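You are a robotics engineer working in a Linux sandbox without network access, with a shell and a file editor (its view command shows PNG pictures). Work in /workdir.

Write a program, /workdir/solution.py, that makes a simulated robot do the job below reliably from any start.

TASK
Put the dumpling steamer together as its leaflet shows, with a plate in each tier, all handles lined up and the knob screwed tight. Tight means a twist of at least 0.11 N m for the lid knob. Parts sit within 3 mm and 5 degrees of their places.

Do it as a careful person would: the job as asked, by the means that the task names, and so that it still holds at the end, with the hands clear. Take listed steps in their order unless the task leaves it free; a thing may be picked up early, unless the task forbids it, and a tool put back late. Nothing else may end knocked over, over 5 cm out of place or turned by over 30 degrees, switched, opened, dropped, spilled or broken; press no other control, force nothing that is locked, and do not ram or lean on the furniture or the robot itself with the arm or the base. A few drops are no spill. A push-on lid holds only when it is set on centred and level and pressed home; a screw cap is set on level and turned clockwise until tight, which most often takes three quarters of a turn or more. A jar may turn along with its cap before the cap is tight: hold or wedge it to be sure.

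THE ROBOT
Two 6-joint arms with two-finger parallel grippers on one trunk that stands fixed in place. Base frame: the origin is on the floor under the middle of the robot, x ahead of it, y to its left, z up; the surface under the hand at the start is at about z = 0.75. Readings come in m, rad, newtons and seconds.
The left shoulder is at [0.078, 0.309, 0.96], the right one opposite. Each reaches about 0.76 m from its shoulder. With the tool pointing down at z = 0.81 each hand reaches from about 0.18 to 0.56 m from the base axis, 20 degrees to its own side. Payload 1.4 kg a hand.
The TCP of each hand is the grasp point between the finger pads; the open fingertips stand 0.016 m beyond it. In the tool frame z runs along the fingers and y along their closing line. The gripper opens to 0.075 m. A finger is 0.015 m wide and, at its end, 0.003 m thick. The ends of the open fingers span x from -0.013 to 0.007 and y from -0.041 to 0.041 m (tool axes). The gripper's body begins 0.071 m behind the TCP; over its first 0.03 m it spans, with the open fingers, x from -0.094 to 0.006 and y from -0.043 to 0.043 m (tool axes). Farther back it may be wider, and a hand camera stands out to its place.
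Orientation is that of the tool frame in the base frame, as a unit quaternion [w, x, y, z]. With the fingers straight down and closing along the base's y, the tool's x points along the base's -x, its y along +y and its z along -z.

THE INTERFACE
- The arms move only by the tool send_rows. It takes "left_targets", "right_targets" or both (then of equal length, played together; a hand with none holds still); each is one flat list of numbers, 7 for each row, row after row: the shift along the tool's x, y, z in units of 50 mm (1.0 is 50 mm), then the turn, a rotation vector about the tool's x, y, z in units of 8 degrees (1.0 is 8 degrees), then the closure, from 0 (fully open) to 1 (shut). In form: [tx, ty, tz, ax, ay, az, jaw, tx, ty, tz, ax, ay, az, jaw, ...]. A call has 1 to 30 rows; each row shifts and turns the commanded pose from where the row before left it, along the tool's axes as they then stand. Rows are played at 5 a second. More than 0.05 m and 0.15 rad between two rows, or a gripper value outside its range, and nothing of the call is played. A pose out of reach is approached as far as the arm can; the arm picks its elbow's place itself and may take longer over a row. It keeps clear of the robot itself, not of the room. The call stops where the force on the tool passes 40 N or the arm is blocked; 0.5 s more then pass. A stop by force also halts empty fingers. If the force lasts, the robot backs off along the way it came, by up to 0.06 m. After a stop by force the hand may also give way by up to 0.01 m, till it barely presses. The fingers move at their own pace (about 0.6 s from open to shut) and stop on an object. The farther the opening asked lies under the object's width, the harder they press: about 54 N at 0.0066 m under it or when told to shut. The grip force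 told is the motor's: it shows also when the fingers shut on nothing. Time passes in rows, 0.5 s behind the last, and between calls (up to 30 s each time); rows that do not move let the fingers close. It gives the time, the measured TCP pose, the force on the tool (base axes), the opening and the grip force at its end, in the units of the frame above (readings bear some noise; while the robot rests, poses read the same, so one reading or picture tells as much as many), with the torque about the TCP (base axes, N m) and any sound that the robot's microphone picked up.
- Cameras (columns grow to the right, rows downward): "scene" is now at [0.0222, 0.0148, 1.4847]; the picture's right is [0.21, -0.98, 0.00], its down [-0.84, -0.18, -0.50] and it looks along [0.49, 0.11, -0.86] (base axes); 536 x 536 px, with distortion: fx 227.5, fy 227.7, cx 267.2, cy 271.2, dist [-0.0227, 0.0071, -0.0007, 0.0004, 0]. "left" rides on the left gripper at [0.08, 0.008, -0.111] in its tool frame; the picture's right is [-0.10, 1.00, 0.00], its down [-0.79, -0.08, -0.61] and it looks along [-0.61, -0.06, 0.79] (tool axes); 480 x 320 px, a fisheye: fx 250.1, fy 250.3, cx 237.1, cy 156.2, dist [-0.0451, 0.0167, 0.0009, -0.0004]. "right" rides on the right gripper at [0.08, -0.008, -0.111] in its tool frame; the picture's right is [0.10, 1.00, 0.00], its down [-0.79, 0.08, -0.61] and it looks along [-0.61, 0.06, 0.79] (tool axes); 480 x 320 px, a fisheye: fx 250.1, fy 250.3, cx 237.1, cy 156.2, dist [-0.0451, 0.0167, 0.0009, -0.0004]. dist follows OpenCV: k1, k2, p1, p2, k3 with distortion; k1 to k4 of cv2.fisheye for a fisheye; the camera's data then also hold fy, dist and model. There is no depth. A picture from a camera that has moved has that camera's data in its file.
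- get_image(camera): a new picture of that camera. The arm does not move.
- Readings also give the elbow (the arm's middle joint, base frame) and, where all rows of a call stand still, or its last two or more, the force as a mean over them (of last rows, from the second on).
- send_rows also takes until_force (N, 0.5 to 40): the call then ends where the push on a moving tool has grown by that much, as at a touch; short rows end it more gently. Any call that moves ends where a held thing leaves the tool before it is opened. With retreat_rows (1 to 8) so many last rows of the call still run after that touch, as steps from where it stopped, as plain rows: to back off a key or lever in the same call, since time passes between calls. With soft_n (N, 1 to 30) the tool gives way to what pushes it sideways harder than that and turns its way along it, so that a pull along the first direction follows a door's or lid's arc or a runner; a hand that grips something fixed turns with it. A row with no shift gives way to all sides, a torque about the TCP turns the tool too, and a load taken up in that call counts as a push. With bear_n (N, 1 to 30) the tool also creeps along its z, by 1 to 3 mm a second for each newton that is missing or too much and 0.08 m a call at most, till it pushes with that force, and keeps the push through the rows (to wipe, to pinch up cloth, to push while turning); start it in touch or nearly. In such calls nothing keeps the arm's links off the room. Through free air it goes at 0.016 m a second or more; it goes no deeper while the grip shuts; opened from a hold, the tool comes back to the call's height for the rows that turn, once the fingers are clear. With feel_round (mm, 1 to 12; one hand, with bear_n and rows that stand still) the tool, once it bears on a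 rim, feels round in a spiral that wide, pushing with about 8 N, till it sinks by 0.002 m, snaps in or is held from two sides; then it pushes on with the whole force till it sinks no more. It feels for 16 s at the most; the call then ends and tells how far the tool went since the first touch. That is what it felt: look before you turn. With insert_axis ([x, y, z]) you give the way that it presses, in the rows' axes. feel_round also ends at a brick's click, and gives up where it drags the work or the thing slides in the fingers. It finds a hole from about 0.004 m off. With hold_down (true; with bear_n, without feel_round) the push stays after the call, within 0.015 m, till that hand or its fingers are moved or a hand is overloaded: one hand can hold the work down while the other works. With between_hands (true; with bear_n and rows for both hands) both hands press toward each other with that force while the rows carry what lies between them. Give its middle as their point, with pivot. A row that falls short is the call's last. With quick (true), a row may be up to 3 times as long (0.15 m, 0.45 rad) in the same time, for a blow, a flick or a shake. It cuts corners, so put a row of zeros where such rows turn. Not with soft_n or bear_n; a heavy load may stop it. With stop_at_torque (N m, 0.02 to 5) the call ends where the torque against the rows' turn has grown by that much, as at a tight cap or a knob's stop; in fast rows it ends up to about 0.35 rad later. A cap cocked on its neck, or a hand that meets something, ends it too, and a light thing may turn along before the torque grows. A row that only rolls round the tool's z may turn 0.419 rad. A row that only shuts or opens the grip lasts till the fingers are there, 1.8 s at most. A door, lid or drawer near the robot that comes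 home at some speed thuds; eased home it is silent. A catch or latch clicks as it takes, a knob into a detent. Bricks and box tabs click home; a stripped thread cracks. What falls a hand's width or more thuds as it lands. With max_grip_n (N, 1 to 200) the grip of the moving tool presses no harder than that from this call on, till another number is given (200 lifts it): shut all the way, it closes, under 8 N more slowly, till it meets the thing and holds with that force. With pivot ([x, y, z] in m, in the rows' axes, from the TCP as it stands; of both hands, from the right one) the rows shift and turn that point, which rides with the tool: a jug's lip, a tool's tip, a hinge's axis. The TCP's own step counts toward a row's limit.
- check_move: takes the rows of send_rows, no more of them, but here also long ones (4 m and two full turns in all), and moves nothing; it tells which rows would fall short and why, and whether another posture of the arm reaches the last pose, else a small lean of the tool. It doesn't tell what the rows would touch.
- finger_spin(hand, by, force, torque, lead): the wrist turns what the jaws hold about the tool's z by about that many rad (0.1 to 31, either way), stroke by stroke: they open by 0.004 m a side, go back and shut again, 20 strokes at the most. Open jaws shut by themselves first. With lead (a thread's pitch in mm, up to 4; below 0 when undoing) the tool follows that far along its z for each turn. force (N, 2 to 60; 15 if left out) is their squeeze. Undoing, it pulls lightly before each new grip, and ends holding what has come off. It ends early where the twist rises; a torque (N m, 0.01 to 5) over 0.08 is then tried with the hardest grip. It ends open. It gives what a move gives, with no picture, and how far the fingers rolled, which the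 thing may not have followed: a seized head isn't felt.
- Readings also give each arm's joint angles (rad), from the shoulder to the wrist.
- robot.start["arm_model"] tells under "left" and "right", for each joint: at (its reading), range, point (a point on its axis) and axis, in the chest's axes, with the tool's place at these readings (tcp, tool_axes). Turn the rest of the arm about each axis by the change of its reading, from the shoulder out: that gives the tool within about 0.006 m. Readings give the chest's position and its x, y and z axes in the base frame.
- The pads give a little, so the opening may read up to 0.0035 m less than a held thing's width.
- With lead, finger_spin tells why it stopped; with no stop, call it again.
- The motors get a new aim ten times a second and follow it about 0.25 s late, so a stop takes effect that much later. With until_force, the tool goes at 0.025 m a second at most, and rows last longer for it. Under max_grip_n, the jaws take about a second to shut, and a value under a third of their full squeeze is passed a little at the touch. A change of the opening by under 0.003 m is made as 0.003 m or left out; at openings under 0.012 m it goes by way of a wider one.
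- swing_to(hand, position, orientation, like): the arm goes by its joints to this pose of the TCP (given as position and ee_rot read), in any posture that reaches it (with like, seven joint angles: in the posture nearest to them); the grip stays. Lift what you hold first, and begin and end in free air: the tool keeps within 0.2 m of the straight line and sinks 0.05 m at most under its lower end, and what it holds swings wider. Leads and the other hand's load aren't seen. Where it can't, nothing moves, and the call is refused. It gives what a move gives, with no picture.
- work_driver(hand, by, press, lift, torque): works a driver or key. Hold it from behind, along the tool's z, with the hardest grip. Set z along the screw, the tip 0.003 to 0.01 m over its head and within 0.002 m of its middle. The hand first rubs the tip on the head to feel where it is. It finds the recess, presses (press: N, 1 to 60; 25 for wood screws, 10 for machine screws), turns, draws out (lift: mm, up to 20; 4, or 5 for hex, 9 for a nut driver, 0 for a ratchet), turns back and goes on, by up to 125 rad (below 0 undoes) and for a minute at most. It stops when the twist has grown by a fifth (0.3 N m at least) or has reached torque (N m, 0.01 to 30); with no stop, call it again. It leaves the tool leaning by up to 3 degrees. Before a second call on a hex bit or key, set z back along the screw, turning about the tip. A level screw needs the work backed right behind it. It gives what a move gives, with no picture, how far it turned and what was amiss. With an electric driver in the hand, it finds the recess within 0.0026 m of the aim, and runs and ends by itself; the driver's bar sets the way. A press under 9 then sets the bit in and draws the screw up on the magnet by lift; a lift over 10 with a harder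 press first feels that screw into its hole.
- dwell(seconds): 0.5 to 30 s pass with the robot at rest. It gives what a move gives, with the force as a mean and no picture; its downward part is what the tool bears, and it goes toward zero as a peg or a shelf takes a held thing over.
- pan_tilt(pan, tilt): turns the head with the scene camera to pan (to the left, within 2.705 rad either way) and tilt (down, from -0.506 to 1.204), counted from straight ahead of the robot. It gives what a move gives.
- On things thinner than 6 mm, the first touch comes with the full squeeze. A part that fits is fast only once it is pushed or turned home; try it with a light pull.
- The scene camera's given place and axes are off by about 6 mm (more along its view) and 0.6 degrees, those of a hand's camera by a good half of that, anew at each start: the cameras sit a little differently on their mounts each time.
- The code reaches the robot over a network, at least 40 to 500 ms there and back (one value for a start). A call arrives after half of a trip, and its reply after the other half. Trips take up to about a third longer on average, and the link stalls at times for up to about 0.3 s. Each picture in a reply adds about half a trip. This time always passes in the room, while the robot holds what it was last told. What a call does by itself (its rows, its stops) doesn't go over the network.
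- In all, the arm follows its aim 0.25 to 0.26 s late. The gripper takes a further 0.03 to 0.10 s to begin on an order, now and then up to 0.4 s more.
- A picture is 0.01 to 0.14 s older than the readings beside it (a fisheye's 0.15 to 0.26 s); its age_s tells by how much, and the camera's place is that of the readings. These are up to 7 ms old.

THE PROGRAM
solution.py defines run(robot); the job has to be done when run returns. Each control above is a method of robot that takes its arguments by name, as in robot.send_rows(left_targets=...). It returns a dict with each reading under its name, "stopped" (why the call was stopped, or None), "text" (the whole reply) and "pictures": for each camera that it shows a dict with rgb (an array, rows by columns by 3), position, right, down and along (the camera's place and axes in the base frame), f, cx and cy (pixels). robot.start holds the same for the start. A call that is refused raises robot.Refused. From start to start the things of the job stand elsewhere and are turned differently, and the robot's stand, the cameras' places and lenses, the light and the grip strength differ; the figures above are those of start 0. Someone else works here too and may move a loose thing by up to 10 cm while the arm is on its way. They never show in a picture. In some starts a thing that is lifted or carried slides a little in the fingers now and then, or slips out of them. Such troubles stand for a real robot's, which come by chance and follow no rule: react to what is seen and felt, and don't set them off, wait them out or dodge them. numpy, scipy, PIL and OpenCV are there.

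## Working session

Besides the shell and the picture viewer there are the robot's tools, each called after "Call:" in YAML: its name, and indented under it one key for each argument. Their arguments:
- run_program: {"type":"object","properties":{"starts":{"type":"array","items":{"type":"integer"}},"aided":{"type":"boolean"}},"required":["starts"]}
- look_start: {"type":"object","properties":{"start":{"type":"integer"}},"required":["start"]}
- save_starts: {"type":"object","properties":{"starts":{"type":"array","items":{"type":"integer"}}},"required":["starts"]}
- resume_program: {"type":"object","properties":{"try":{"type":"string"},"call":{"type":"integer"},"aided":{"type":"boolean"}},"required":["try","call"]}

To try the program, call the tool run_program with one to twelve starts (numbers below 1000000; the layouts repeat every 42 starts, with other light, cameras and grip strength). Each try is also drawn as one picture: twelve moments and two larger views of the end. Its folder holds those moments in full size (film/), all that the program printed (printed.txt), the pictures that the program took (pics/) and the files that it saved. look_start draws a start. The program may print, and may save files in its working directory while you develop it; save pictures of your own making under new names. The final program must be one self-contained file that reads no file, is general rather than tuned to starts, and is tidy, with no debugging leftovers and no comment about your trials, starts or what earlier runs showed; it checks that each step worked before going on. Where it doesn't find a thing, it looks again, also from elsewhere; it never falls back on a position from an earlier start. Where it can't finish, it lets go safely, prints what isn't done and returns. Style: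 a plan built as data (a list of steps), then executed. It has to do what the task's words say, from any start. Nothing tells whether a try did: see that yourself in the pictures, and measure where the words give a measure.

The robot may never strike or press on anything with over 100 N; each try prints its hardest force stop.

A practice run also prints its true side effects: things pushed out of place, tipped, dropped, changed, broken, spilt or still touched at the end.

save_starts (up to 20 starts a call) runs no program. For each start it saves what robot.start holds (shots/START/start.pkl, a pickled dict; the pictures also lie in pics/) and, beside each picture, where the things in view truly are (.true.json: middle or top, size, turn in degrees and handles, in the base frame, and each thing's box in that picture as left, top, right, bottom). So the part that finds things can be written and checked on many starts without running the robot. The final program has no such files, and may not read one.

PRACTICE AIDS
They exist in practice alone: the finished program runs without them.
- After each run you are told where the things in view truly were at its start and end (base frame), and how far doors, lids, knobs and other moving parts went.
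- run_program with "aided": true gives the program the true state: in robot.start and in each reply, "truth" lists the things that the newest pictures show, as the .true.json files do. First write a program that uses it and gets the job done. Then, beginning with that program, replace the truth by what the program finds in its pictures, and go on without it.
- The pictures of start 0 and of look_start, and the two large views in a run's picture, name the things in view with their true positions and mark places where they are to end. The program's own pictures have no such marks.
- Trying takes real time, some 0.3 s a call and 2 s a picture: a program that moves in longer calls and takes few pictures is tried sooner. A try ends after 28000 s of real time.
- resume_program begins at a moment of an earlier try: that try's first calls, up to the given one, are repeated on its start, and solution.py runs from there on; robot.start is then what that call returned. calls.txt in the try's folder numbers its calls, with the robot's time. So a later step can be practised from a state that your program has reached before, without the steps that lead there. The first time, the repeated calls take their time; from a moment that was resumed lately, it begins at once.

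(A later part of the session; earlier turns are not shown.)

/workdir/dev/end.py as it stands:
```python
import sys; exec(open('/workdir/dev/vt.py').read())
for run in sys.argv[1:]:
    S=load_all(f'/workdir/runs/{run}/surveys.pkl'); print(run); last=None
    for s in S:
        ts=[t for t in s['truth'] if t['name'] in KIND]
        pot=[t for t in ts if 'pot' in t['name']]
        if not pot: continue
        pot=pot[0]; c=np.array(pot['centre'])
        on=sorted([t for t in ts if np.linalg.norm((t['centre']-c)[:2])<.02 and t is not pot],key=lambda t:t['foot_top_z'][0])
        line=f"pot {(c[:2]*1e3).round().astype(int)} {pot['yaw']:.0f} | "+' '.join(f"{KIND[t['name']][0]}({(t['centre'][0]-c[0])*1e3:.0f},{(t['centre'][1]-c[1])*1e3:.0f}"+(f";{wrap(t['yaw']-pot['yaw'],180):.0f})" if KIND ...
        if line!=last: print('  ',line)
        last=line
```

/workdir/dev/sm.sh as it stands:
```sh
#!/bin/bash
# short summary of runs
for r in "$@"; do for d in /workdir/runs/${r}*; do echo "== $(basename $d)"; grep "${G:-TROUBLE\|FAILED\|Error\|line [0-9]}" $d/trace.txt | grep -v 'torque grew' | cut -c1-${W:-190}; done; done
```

View /tmp/a.png

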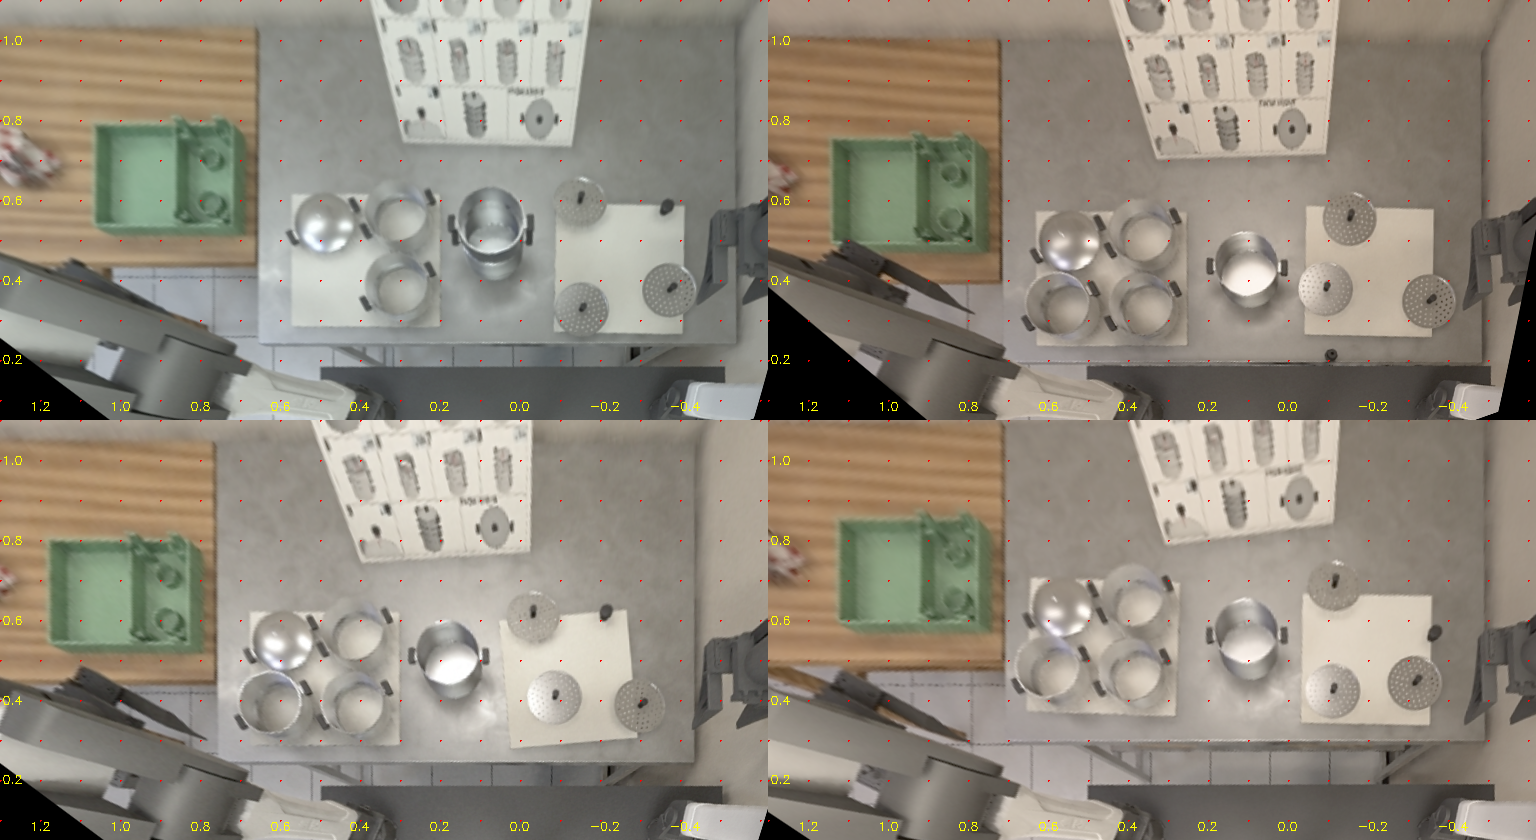

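```bash
cd /workdir; G='CENTRE\|TROUBLE\|misfit\|STEP str\|STACK' W=260 dev/sm.sh 031_start6 031_start9 | grep -v 'STACK' ; G='CENTRE' W=260 dev/sm.sh 031_start16 031_start24; n=$(grep -n 'STEP straighten' runs/031_start6/trace.txt | cut -d: -f1); tail -n +$n runs/031_start6/trace.txt | grep 'STACK\|centre\|CENTRE\|TROUB\|jaws\|STROKEPLAN' | cut -c1-220
```

```text
== 031_start6
 106.9 c51     misfit accept<add 0.8 2.3 0.3 TRUE tier-pot [ 0.0 -1.0 60.0] yaw 1 tilt 0 EST [ 0.3 -0.6 62.3] yaw 0.1 tilt 0.3
 145.2 c67 TROUBLE the left hand stopped in row 5 (left hand): the held thing left the tool; the commanded pose is now the measured one play<move<pick
 165.3 c75 TROUBLE the left camera does not find the plate look<pick<fetch
 247.7 c113 CENTRE t(-1,-1) p(1,-2) pot [0.518, 0.098] -> t(1,-1) p(1,-3) pot [0.518, 0.098]
 253.1 c117     misfit accept<add 0.9 0.1 0.1 TRUE plate-tier [ 0.0 -2.0 13.5] yaw -3 tilt 0 EST [-0.9 -0.3 13.1] yaw 89.3 tilt 0.1
 296.9 c140     misfit accept<add 1.0 0.3 0.9 TRUE tier-tier [ 1.0  0.0 42.0] yaw 0 tilt 0 EST [ 1.0  0.6 42.3] yaw -0.4 tilt 0.9
 382.9 c176 CENTRE t(1,-1) p(1,-3) t(2,-1) p(2,1) pot [0.518, 0.098] -> t(1,1) p(2,-1) t(3,1) p(3,2) pot [0.518, 0.098]
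 387.8 c180     misfit accept<add 2.2 -1.1 0.4 TRUE plate-tier [ 0.0  1.0 13.5] yaw -75 tilt 0 EST [ 2.1  0.9 11.9] yaw 88.5 tilt 0.4
 441.2 c210     misfit accept<add 2.1 -0.1 0.5 TRUE tier-tier [ 0.0  1.0 42.0] yaw -1 tilt 0 EST [ 1.8  1.1 41.9] yaw -1.5 tilt 0.5
 553.7 c259 CENTRE t(1,1) p(2,-1) t(3,2) p(3,2) t(2,3) p(2,5) pot [0.518, 0.098] -> t(1,1) p(2,-1) t(3,2) p(3,3) t(5,2) p(5,3) pot [0.518, 0.098]
 558.7 c263     misfit accept<add 5.0 -0.9 0.2 TRUE plate-tier [ 0.0  2.0 13.5] yaw 86 tilt 0 EST [ 4.2  2.7 12.1] yaw -74.3 tilt 0.2
 558.7 c263 TROUBLE the plate does not sit in its place add<attempt<attempt
 574.2 c270     misfit accept<add 4.0 -1.2 0.9 TRUE plate-tier [ 0.0  2.0 13.5] yaw 86 tilt 0 EST [ 3.7  1.2 11.8] yaw -74.2 tilt 0.9
 601.5 c286 TROUBLE the left hand stopped in row 5 (left hand): the held thing left the tool; the commanded pose is now the measured one play<move<pick
 654.1 c316     misfit accept<add 1.1 -0.4 1.3 TRUE lid-tier [-1.0  2.0 42.0] yaw 0 tilt 0 EST [ 0.4 -0.6 41.6] yaw -0.3 tilt 1.3
1262.2 c608 STEP straighten the stack
1342.7 c636 CENTRE t(1,2) t(3,3) p(2,4) t(5,2) l(6,2) k(6,2) pot [0.518, 0.098] -> t(1,1) t(2,-1) p(1,1) t(1,0) l(2,0) k(2,0) pot [0.519, 0.099]
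1355.7 c642 TROUBLE the handles have turned straighten<attempt<attempt
1510.6 c704 CENTRE t(1,0) t(1,-2) t(0,-1) l(1,-2) k(1,-2) pot [0.519, 0.099] -> t(1,1) t(2,0) t(3,0) l(4,1) k(4,1) pot [0.519, 0.098]
== 031_start9
  87.0 c43     misfit accept<add 0.9 2.1 0.6 TRUE tier-pot [ 1.0  2.0 60.0] yaw 0 tilt 0 EST [ 0.4  0.6 62.1] yaw -0.2 tilt 0.6
 161.4 c76 CENTRE t(1,2) p(2,2) pot [0.475, 0.168] -> t(1,0) p(3,-1) pot [0.475, 0.168]
 166.4 c80     misfit accept<add 0.6 -0.2 0.4 TRUE plate-tier [ 2.0 -1.0 13.5] yaw -86 tilt 0 EST [ 0.5 -0.2 12.8] yaw 89.7 tilt 0.4
 216.3 c107     misfit accept<add 2.6 2.6 2.4 TRUE tier-tier [ 2.0  1.0 42.0] yaw 0 tilt 0 EST [ 1.9  3.1 44.6] yaw 0.2 tilt 2.4
 315.8 c149 CENTRE t(1,0) p(2,-1) t(2,2) p(2,1) pot [0.475, 0.168] -> t(1,-1) p(2,-2) t(1,0) p(1,1) pot [0.476, 0.168]
 320.8 c153     misfit accept<add 1.6 -1.3 0.4 TRUE plate-tier [ 0.0  1.0 13.5] yaw -90 tilt 0 EST [ 1.7  0.5 11.7] yaw 89.1 tilt 0.4
 372.9 c183     misfit accept<add 1.3 0.8 0.3 TRUE tier-tier [ 0.0 -1.0 42.0] yaw -1 tilt 0 EST [ 0.1 -1.2 42.8] yaw -0.7 tilt 0.3
 481.2 c228 CENTRE t(1,-1) t(1,0) p(1,1) t(2,0) p(4,-1) pot [0.476, 0.168] -> t(1,-1) t(1,-2) p(1,-1) t(2,-2) p(1,-1) pot [0.476, 0.168]
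 486.5 c232     misfit accept<add 2.4 2.6 3.9 TRUE plate-tier [ 0.0  1.0 13.5] yaw 32 tilt 0 EST [ 1.5 -2.8 15.6] yaw 88.7 tilt 3.9
 486.5 c232 TROUBLE the plate does not sit in its place add<attempt<attempt
 503.3 c239     misfit accept<add 1.7 -0.2 0.1 TRUE plate-tier [ 0.0  1.0 13.5] yaw 32 tilt 0 EST [ 1.7 -0.1 12.8] yaw 88.7 tilt 0.1
 556.1 c268     misfit accept<add 1.9 0.9 1.5 TRUE lid-tier [ 2.0 -1.0 42.0] yaw -1 tilt 0 EST [ 1.2 -0.6 42.9] yaw -0.2 tilt 1.5
1022.2 c461 STEP straighten the stack
1134.4 c505 CENTRE t(1,-1) t(2,-2) t(2,-4) l(2,-4) k(2,-4) pot [0.476, 0.168] -> t(1,-1) t(0,1) t(0,1) l(-1,1) k(-1,1) pot [0.476, 0.168]
== 031_start16
 167.3 c78 CENTRE t(1,-1) p(2,-3) pot [0.475, 0.168] -> t(1,-2) p(1,-4) pot [0.475, 0.168]
 322.1 c154 CENTRE t(0,-1) p(1,-3) t(-1,-2) p(1,-2) pot [0.475, 0.168] -> t(1,-1) p(1,-3) t(1,-2) p(1,-2) pot [0.475, 0.167]
== 031_start24
 212.4 c94 CENTRE t(-1,1) p(0,0) pot [0.462, 0.158] -> t(0,0) p(0,-1) pot [0.462, 0.158]
1263.2 c609 right jaws 75 -> 75.0 0.0
1265.2 c611     STACK est t(0.5,-0.4;0.1) t(2.2,0.4;-0.6) t(3.6,0.0;-0.4) l(1.3,1.9;1.0) TRUE t(1,2;0) t(3,3;0) t(5,2;0) l(6,1;-1) k(6,1;-83) pot [0.518, 0.098] -90.0
1265.2 c611 STROKEPLAN 6 29.99999999999999 [ -0.0 -50.0]
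1274.9 c613 left jaws 54 -> 53.5 0.0
1291.0 c623 left jaws 0 -> 30.8 21.3
1293.1 c624 left centre<straighten n1 to [523 103 999] off [-11.2   1.3   3.1] 2.1 F [-12.0   4.2  -3.8] Tz 0.03 
1296.3 c625 left centre<straighten n1 to [510 102 998] off [ 7.2 -0.1  2.0] 1.4 F [ 5.3 -0.9  1.2] Tz -0.04 
1298.9 c626 left centre<straighten n1 to [515 110 998] off [-1.6 -8.0  2.2] 1.1 F [-4.4 -0.2 -2.9] Tz 0.04 
1302.0 c627 left centre<straighten n1 to [516  95 999] off [-0.5  9.1  2.8] 1.5 F [ 5.0 -0.9  1.1] Tz -0.02 
1304.6 c628 left centre<straighten n1 to [522 101 999] off [-10.6  -1.4   2.6] 1.7 F [-5.8  1.3 -0.2] Tz 0.03 
1307.7 c629 left centre<straighten n1 to [509 101 999] off [ 8.3 -1.3  2.8] 1.7 F [ 4.7 -1.1  1.1] Tz -0.03 
1310.4 c630 left centre<straighten n1 to [513 109 999] off [-2.0 -8.6  2.3] 1.3 F [-3.2 -0.4 -1.4] Tz 0.03 
1313.5 c631 left centre<straighten n1 to [514  94 999] off [-0.7  8.3  2.9] 1.5 F [5.2 0.4 2.9] Tz -0.08 
1342.7 c636 left centre<straighten n45 to [516 101 997] off [ 0.6 -1.1  1.2] 0.4 F [-2.6  1.3 -1.9] Tz 0.03 
1342.7 c636 CENTRE t(1,2) t(3,3) p(2,4) t(5,2) l(6,2) k(6,2) pot [0.518, 0.098] -> t(1,1) t(2,-1) p(1,1) t(1,0) l(2,0) k(2,0) pot [0.519, 0.099]
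1343.8 c637 left jaws 54 -> 53.8 0.0
1351.3 c640 right jaws 75 -> 75.0 0.0
1355.7 c642     STACK est t(0.5,0.3;0.5) t(1.4,-0.7;2.3) t(0.7,-0.1;4.7) l(0.5,0.2;0.4) TRUE t(1,1;1) t(2,-1;2) t(1,0;4) l(2,0;0) k(2,0;-83) pot [0.519, 0.099] -90.0
1355.7 c642 TROUBLE the handles have turned straighten<attempt<attempt
1360.9 c643 right jaws 75 -> 75.0 0.1
1363.2 c645 right jaws 75 -> 75.0 0.0
1364.4 c647     STACK est t(0.8,-0.3;0.4) t(1.6,-1.2;2.2) t(1.2,-0.3;4.3) l(1.1,0.2;0.0) TRUE t(1,1;1) t(2,-1;2) t(1,0;4) l(2,0;0) k(2,0;-83) pot [0.519, 0.099] -90.0
1370.5 c649     STACK est t(1.2,0.3;0.3) t(2.0,-0.7;2.0) t(1.7,-0.4;4.3) l(1.5,0.6;-0.0) TRUE t(1,1;1) t(2,-1;2) t(1,0;4) l(2,0;0) k(2,0;-83) pot [0.519, 0.099] -90.0
1378.1 c652     STACK est t(1.4,0.9;0.1) t(2.5,-1.1;1.9) t(2.4,0.1;4.0) l(0.9,0.6;0.5) TRUE t(1,1;1) t(2,-1;2) t(1,0;4) l(2,0;0) k(2,0;-83) pot [0.519, 0.099] -90.0
1384.0 c656     STACK est t(1.5,1.2;0.0) t(2.6,-1.3;1.8) t(3.1,0.4;3.5) l(0.3,0.7;0.8) TRUE t(1,1;1) t(2,-1;2) t(1,0;4) l(2,0;0) k(2,0;-83) pot [0.519, 0.099] -90.0
1390.4 c657 right jaws 0 -> 35.8 16.3
1394.0 c659 right jaws 75 -> 74.8 0.2
1396.9 c661 right jaws 75 -> 74.8 0.1
1398.9 c663     STACK est t(1.3,1.9;0.3) t(2.0,-1.3;-0.2) t(2.2,0.0;2.1) l(1.4,0.4;-1.7) TRUE t(1,0;0) t(1,-2;0) t(1,-1;2) l(1,-1;-2) k(1,-1;-85) pot [0.519, 0.099] -90.0
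1405.1 c665     STACK est t(1.2,1.3;0.1) t(1.9,-0.9;0.1) t(2.0,0.3;2.2) l(1.6,0.3;-1.8) TRUE t(1,0;0) t(1,-2;0) t(1,-1;2) l(1,-1;-2) k(1,-1;-85) pot [0.519, 0.099] -90.0
1412.8 c668     STACK est t(1.2,1.1;0.5) t(1.6,-0.9;0.0) t(1.4,-0.1;2.2) l(2.0,0.5;-2.6) TRUE t(1,0;0) t(1,-2;0) t(1,-1;2) l(1,-1;-2) k(1,-1;-85) pot [0.519, 0.099] -90.0
1417.8 c671     STACK est t(0.9,0.9;0.5) t(1.3,-0.8;0.1) t(1.3,-0.1;2.3) l(2.3,0.6;-2.9) TRUE t(1,0;0) t(1,-2;0) t(1,-1;2) l(1,-1;-2) k(1,-1;-85) pot [0.519, 0.099] -90.0
1424.6 c672 right jaws 0 -> 35.8 16.4
1427.1 c674 right jaws 75 -> 75.0 0.0
1430.0 c676 right jaws 75 -> 75.0 0.0
1432.0 c678     STACK est t(0.9,2.2;0.3) t(1.6,-1.1;-0.3) t(1.1,-0.7;-0.1) l(3.0,-0.2;-1.3) TRUE t(1,0;0) t(1,-2;0) t(0,-1;0) l(2,-1;-1) k(2,-1;-84) pot [0.519, 0.099] -90.0
1432.0 c678 STROKEPLAN 6 29.99999999999999 [ -0.0 -50.0]
1442.0 c680 left jaws 54 -> 53.8 0.1
1458.9 c691 left jaws 0 -> 30.8 21.3
1461.1 c692 left centre<straighten n1 to [526 100 998] off [-10.3   0.7   0.6] 2.0 F [-7.1  1.0 -0.2] Tz 0.02 
1464.3 c693 left centre<straighten n1 to [513  99 998] off [ 9.1 -1.0  1.0] 1.9 F [ 4.7 -1.1  1.6] Tz -0.02 
1466.8 c694 left centre<straighten n1 to [518 107 998] off [-1.3 -8.2  0.5] 1.3 F [-4.2 -0.9 -0.6] Tz 0.03 
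1470.0 c695 left centre<straighten n1 to [519  94 999] off [-1.0 10.1  1.4] 1.2 F [-3.5  4.3  0.6] Tz -0.03 
1472.5 c696 left centre<straighten n1 to [525 100 998] off [-10.4  -0.7   0.8] 1.9 F [ 3.8 -4.0  4.9] Tz 0.02 
1475.7 c697 left centre<straighten n1 to [514  99 998] off [10.5 -1.5  1.0] 2.0 F [ 4.2 -0.7  1.3] Tz -0.09 
1478.3 c698 left centre<straighten n1 to [519 108 998] off [-0.8 -8.7  0.3] 1.6 F [-7.2  0.8  0.5] Tz 0.04 
1481.4 c699 left centre<straighten n1 to [519  95 999] off [-0.9  9.9  1.6] 1.3 F [-3.5  3.2  0.1] Tz -0.03 
1510.6 c704 left centre<straighten n45 to [521 101 998] off [ 1.1 -0.1  0.1] 0.9 F [ 0.9 -0.9  0.5] Tz -0.04 
1510.6 c704 CENTRE t(1,0) t(1,-2) t(0,-1) l(1,-2) k(1,-2) pot [0.519, 0.099] -> t(1,1) t(2,0) t(3,0) l(4,1) k(4,1) pot [0.519, 0.098]
1511.8 c705 left jaws 54 -> 53.5 0.0
1519.3 c708 right jaws 75 -> 75.0 0.0
1523.8 c710     STACK est t(0.5,0.5;0.6) t(0.7,-0.1;0.8) t(1.0,-0.1;3.2) l(0.1,-0.1;1.4) TRUE t(1,1;1) t(2,0;1) t(3,0;3) l(4,1;0) k(4,1;-83) pot [0.519, 0.098] -90.0
1529.0 c711 right jaws 75 -> 75.0 0.0
```

```bash
cd /workdir; grep -h 'misfit.*TRUE plate' runs/02[5-8]*/trace.txt runs/01[67]*/trace.txt | awk '{for(i=1;i<=NF;i++) if($i=="TRUE") s=i; for(i=s+2;i<=s+6;i++) printf "%s ",$i; printf " | "}' ; echo; grep 'SWAY\|GRIP\|OPEN' runs/029_start21/trace.txt | cut -c1-160; python dev/end.py 028_start20 028_start21 028_start23 028_start34 | cut -c1-200
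```

```text
[ 1.0 -2.0 13.5] yaw  | [ 1.0 2.0 13.5] yaw  | [ 1.0 1.0 13.5] yaw  | [ 2.0 -1.0 13.5] yaw  | [ 2.0 1.0 13.5] yaw  | [ 2.0 1.0 13.5] yaw  | [ 2.0 0.0 13.5] yaw  | [ 2.0 -1.0 13.5] yaw  | [ 1.0 -2.0 13.5] yaw  | [ 0.0 -1.0 13.5] yaw  | [ 1.0 -2.0 13.5] yaw  | [ 2.0 0.0 13.5] yaw  | [ 1.0 0.0 13.5] yaw  | [ 1.0 1.0 13.5] yaw  | [ 1.0 1.0 13.5] yaw  | [ 2.0 -1.0 13.5] yaw  | [ 2.0 1.0 13.5] yaw  | [ 1.0 1.0 13.5] yaw  | [ 1.0 -2.0 13.5] yaw  | [ 1.0 -1.0 13.5] yaw  | [ 2.0 0.0 13.5] yaw  | [ 1.0 -1.0 13.5] yaw  | [ 1.0 -1.0 13.5] yaw  | [ 2.0 0.0 13.5] yaw  | [ 1.0 -1.0 13.5] yaw  | [ 1.0 2.0 13.5] yaw  | [ 1.0 1.0 13.5] yaw  | [ 2.0 -1.0 13.5] yaw  | [ 1.0 1.0 13.5] yaw  | [ 1.0 1.0 13.5] yaw  | [ 2.0 0.0 13.5] yaw  | [ 1.0 -2.0 13.5] yaw  | [ 1.0 -1.0 13.5] yaw  | [ 0.0 -1.0 13.5] yaw  | [ 0.0 -2.0 13.5] yaw  | [ 2.0 0.0 13.5] yaw  | [ 2.0 1.0 73.5] yaw  | [ 3.0 -1.0 115.5] yaw  | [ 5.0 3.0 157.5] yaw  | [ 4.0 0.0 73.5] yaw  | [ 3.0 4.0 115.5] yaw  | [ 2.0 1.0 73.5] yaw  | [ 2.0 3.0 115.5] yaw  | [ 3.0 4.0 157.5] yaw  | [ 3.0 1.0 73.5] yaw  | [ 4.0 2.0 115.5] yaw  | [ 4.0 3.0 157.5] yaw  | [ 4.0 0.0 73.5] yaw  | [ 3.0 4.0 115.5] yaw  | [ 5.0 4.0 157.5] yaw  | [ 3.0 -1.0 73.5] yaw  | [ 5.0 2.0 115.5] yaw  | [ 2.0 4.0 157.5] yaw  | [ 2.0 1.0 73.5] yaw  | [ 3.0 4.0 115.5] yaw  | [ 2.0 0.0 157.5] yaw  | [ 3.0 1.0 73.5] yaw  | [ 4.0 3.0 115.5] yaw  | [ 5.0 2.0 157.5] yaw  | 
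 902.6 c437 GRIP t(2,0;0) t(3,-1;0) t(3,-2;0) l(5,-1;0) k(5,-2;54) pot [0.403, 0.097] -91.0
 903.8 c438 SWAY (3, 0, 0) [1.7 0.1 0.2] [-2.1  0.7 -0.5] t(2,0;0) t(3,-1;0) t(4,-2;0) l(6,-2;0) k(6,-2;54) pot [0.403, 0.097] -91.0  tilt 0
 904.9 c439 SWAY (6, 0, 0) [ 2.8 -0.1  0.4] [-2.6  0.1 -0.4] t(2,0;0) t(3,-1;0) t(5,-2;0) l(7,-2;0) k(7,-2;54) pot [0.403, 0.097] -91.0  tilt 0
 906.0 c440 SWAY (9, 0, 0) [3.9 0.4 0.5] [-4.4  1.1  0.0] t(2,0;0) t(4,-1;0) t(5,-2;0) l(7,-2;-1) k(7,-2;54) pot [0.403, 0.097] -91.0  tilt 1
 907.4 c441 SWAY (0, 0, 0) [ 0.0 -0.3  0.4] [ 1.9 -1.0  0.3] t(2,0;0) t(4,-1;0) t(5,-2;0) l(5,0;0) k(5,0;54) pot [0.403, 0.097] -91.0  tilt 0
 908.5 c442 SWAY (-3, 0, 0) [-2.3 -0.7  0.7] [ 3.4 -1.4  1.2] t(2,0;0) t(4,-1;0) t(5,-2;0) l(3,-1;0) k(3,-1;54) pot [0.403, 0.097] -91.0  tilt 0
 909.6 c443 SWAY (-6, 0, 0) [-4.3 -0.7  1.1] [ 1.5 -1.1 -0.4] t(2,0;0) t(3,-1;0) t(4,-1;0) l(2,-1;0) k(1,-1;54) pot [0.403, 0.097] -91.0  tilt 0
 910.6 c444 SWAY (-9, 0, 0) [-6.6 -0.7  1.1] [ 3.8 -1.0  0.5] t(2,0;0) t(3,-1;0) t(1,-1;0) l(-1,0;0) k(-1,-1;54) pot [0.403, 0.097] -91.0  tilt 1
 911.7 c445 SWAY (-12, 0, 0) [-7.4 -0.6  1.8] [3.2 0.1 0.9] t(2,0;0) t(3,-1;0) t(1,-1;0) l(-1,0;0) k(-1,0;55) pot [0.403, 0.097] -91.0  tilt 1
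 912.8 c446 SWAY (-15, 0, 0) [-9.7 -0.5  2.3] [ 3.9 -1.1  0.5] t(2,0;0) t(1,-1;0) t(-1,-1;0) l(-3,0;0) k(-3,0;55) pot [0.403, 0.097] -91.0  tilt 1
 913.8 c447 SWAY (-18, 0, 0) [-12.3  -0.5   2.4] [ 5.5 -2.4  1.9] t(1,0;0) t(-1,0;0) t(-3,0;0) l(-5,0;0) k(-6,0;55) pot [0.403, 0.097] -91.0  tilt 2
 915.3 c448 SWAY (-9, 0, 0) [-9.0  0.1  0.3] [-2.4  0.3 -1.2] t(1,0;0) t(-1,0;0) t(-3,0;0) l(-4,-2;0) k(-4,-2;54) pot [0.403, 0.097] -91.0  tilt 0
 916.8 c449 SWAY (0, 0, 0) [-3.5 -0.4  0.3] [-7.1  1.8  0.2] t(1,0;0) t(-1,0;0) t(-1,-1;0) l(0,-2;-1) k(0,-2;54) pot [0.403, 0.097] -91.0  tilt 0
 918.0 c450 SWAY (4, 0, 0) [-0.7  0.1  0.7] [-3.9  0.9 -0.1] t(1,0;0) t(-1,0;0) t(1,-2;1) l(3,-2;-1) k(3,-2;54) pot [0.403, 0.097] -91.0  tilt 1
 919.5 c451 SWAY (-4, 0, 0) [-3.8 -0.5  0.4] [ 3.1 -1.5  1.0] t(1,0;0) t(-1,0;0) t(1,-2;1) l(1,-1;0) k(1,-1;54) pot [0.403, 0.097] -91.0  tilt 0
 920.8 c452 SWAY (-4, 3, 0) [-4.6  2.2  0.4] [ 1.0 -1.6 -0.1] t(1,0;0) t(-1,0;0) t(1,-1;1) l(0,0;0) k(0,0;54) pot [0.403, 0.097] -91.0  tilt 0
 922.0 c453 SWAY (-4, 6, 0) [-4.9  3.6  0.8] [ 1.6 -2.2  1.2] t(1,0;0) t(-1,0;0) t(0,-1;0) l(-1,1;-1) k(-1,1;54) pot [0.403, 0.097] -91.0  tilt 0
 923.3 c454 SWAY (-4, 9, 0) [-4.6  6.2  0.8] [ 1.7 -3.5  0.9] t(1,0;0) t(-1,0;0) t(0,1;0) l(-1,3;-1) k(-1,4;54) pot [0.403, 0.097] -91.0  tilt 1
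 924.6 c455 SWAY (-4, 12, 0) [-4.5  6.9  0.9] [ 1.9 -2.8  0.9] t(1,0;0) t(-1,0;0) t(0,2;0) l(-1,4;-1) k(-1,4;54) pot [0.403, 0.097] -91.0  tilt 1
 926.5 c456 SWAY (-4, 0, 0) [-4.4  0.9  0.4] [-2.2  2.0 -0.6] t(1,0;0) t(-1,0;0) t(0,2;0) l(1,1;0) k(1,1;54) pot [0.403, 0.097] -91.0  tilt 0
 927.9 c457 SWAY (-4, -6, 0) [-4.4 -2.1  0.7] [-2.6  1.8  0.6] t(1,0;0) t(-1,0;0) t(0,1;-1) l(1,-1;0) k(1,-1;55) pot [0.403, 0.097] -91.0  tilt 1
 929.2 c458 SWAY (-4, -9, 0) [-5.0 -4.3  1.0] [-2.1  2.9  1.0] t(1,0;0) t(-1,0;0) t(0,-1;-1) l(1,-3;0) k(1,-3;55) pot [0.403, 0.097] -91.0  tilt 1
 930.5 c459 SWAY (-4, -12, 0) [-5.0 -5.7  1.1] [-1.6  3.4 -0.2] t(1,0;0) t(-1,0;0) t(0,-2;-1) l(1,-4;0) k(1,-5;55) pot [0.403, 0.097] -91.0  tilt 1
 932.9 c460 SWAY (-4, 10.5, 0) [-4.6  6.2  1.1] [ 2.1 -1.6  0.1] t(1,0;0) t(-1,0;0) t(0,1;-1) l(-1,3;-1) k(-1,3;54) pot [0.403, 0.097] -91.0  tilt 1
 935.2 c461 SWAY (-4, -9, 0) [-4.5 -4.9  0.9] [-2.2  3.1  0.2] t(1,0;0) t(-1,0;0) t(0,-2;-1) l(1,-4;0) k(1,-4;55) pot [0.403, 0.097] -91.0  tilt 1
 937.3 c462 SWAY (-4, 7.5, 0) [-4.7  3.7  1.0] [ 2.1 -2.5  1.1] t(1,0;0) t(-1,0;0) t(0,-1;-1) l(0,1;-1) k(0,1;54) pot [0.403, 0.097] -91.0  tilt 1
 939.1 c463 SWAY (-4, -6, 0) [-3.8 -3.6  0.3] [-1.1  2.6  0.5] t(1,0;0) t(-1,0;0) t(0,-1;-1) l(2,-3;0) k(2,-3;54) pot [0.403, 0.097] -91.0  tilt 0
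 940.8 c464 SWAY (-4, 4.5, 0) [-4.5  3.2  0.3] [-3.5  0.1 -1.3] t(1,0;0) t(-1,0;0) t(0,-1;-1) l(0,1;-1) k(0,1;54) pot [0.403, 0.097] -91.0  tilt 0
 942.3 c465 SWAY (-4, -3, 0) [-4.5 -1.8  0.1] [-2.2  1.8  0.7] t(1,0;0) t(-1,0;0) t(0,-1;-1) l(1,-2;0) k(1,-2;54) pot [0.403, 0.097] -91.0  tilt 0
 943.5 c466 SWAY (-4, 1.5, 0) [-4.3  0.8  0.3] [-4.6  0.9 -2.5] t(1,0;0) t(-1,0;0) t(0,-1;-1) l(0,-1;-1) k(0,-1;54) pot [0.403, 0.097] -91.0  tilt 0
 944.6 c467 SWAY (-4, 0, 0) [-4.5 -1.1  0.0] [-1.1  1.8 -0.2] t(1,0;0) t(-1,0;0) t(0,-1;-1) l(1,-1;0) k(1,-2;54) pot [0.403, 0.097] -91.0  tilt 0
 945.7 c468 OPEN t(1,0;0) t(-1,0;0) t(0,-1;-1) l(1,-1;0) k(1,-1;54) pot [0.403, 0.097] -91.0
028_start20
   pot [362 111] -96 | 
   pot [362 111] -96 | t(2,-1;1)
   pot [362 111] -96 | t(1,-1;1) p(2,-2)
   pot [362 111] -96 | t(2,0;1) p(2,-2) t(2,1;0)
   pot [362 111] -96 | t(2,0;1) p(2,-2) t(3,0;0) p(4,2)
   pot [362 111] -96 | t(2,0;1) p(2,-2) t(3,0;0) p(4,2) t(3,2;0)
   pot [362 111] -96 | t(2,0;1) p(2,-2) t(3,0;0) p(4,2) t(4,2;0) p(5,3)
   pot [362 111] -96 | t(2,0;1) t(3,0;0) t(4,1;0) l(6,0;0)
028_start21
   pot [403  97] -91 | 
   pot [403  97] -91 | t(0,-1;0)
   pot [403  97] -91 | t(0,-1;0) p(2,-2)
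   pot [403  97] -91 | t(0,-1;0) p(1,-2) t(1,-1;0)
   pot [403  97] -91 | t(0,-1;0) p(1,-2) t(2,-1;0) p(3,0)
   pot [403  97] -91 | t(0,-1;0) p(1,-2) t(1,-1;0) p(3,0) t(2,-1;0)
   pot [403  97] -91 | t(0,-1;0) p(1,-2) t(1,-1;0) p(3,0) t(3,0;0) p(4,1)
   pot [403  97] -91 | t(0,-1;0) t(1,-1;0) t(3,0;1) l(4,0;1)
028_start23
   pot [475 168] -90 | 
   pot [472 169] -90 | 
   pot [472 169] -90 | t(1,0;0)
   pot [472 169] -90 | t(1,-1;0) p(3,-1)
   pot [472 169] -90 | t(1,-2;0) p(2,-1) t(2,-1;0)
   pot [472 169] -90 | t(1,-2;0) p(3,-1) t(3,-2;1) p(4,-4)
   pot [472 169] -90 | t(1,-2;0) p(3,-1) t(3,-2;1) p(4,-3) t(3,-4;1)
   pot [473 166] -92 | t(0,0;1) p(1,0) t(1,-2;3) p(2,-3) t(2,-3;-8)
   pot [473 166] -92 | t(0,0;1) t(1,-2;3) p(2,-3) t(2,-2;-8) p(3,-3)
   pot [473 166] -92 | t(0,0;1) t(1,0;1) t(2,1;0) l(1,0;0)
028_start34
   pot [421 163] -89 | 
   pot [421 163] -89 | t(1,0;0)
   pot [421 163] -89 | t(0,0;0) p(0,-1)
   pot [421 163] -89 | t(0,0;0) p(0,-1) t(1,0;-1)
   pot [421 163] -89 | t(1,-1;0) p(1,-3) t(2,-3;0) p(2,-5)
   pot [421 163] -89 | t(1,-1;0) p(1,-3) t(1,-3;0) p(2,-5) t(1,-5;1)
   pot [421 163] -89 | t(1,-1;0) p(1,-3) t(1,-3;0) p(1,-5) t(2,-4;1)
   pot [421 163] -89 | t(1,-1;0) t(1,-3;0) p(1,-5) t(2,-3;1) p(4,-3)
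   pot [421 163] -89 | t(1,-1;0) t(1,-3;0) t(2,-2;1) l(2,-3;-1)
```

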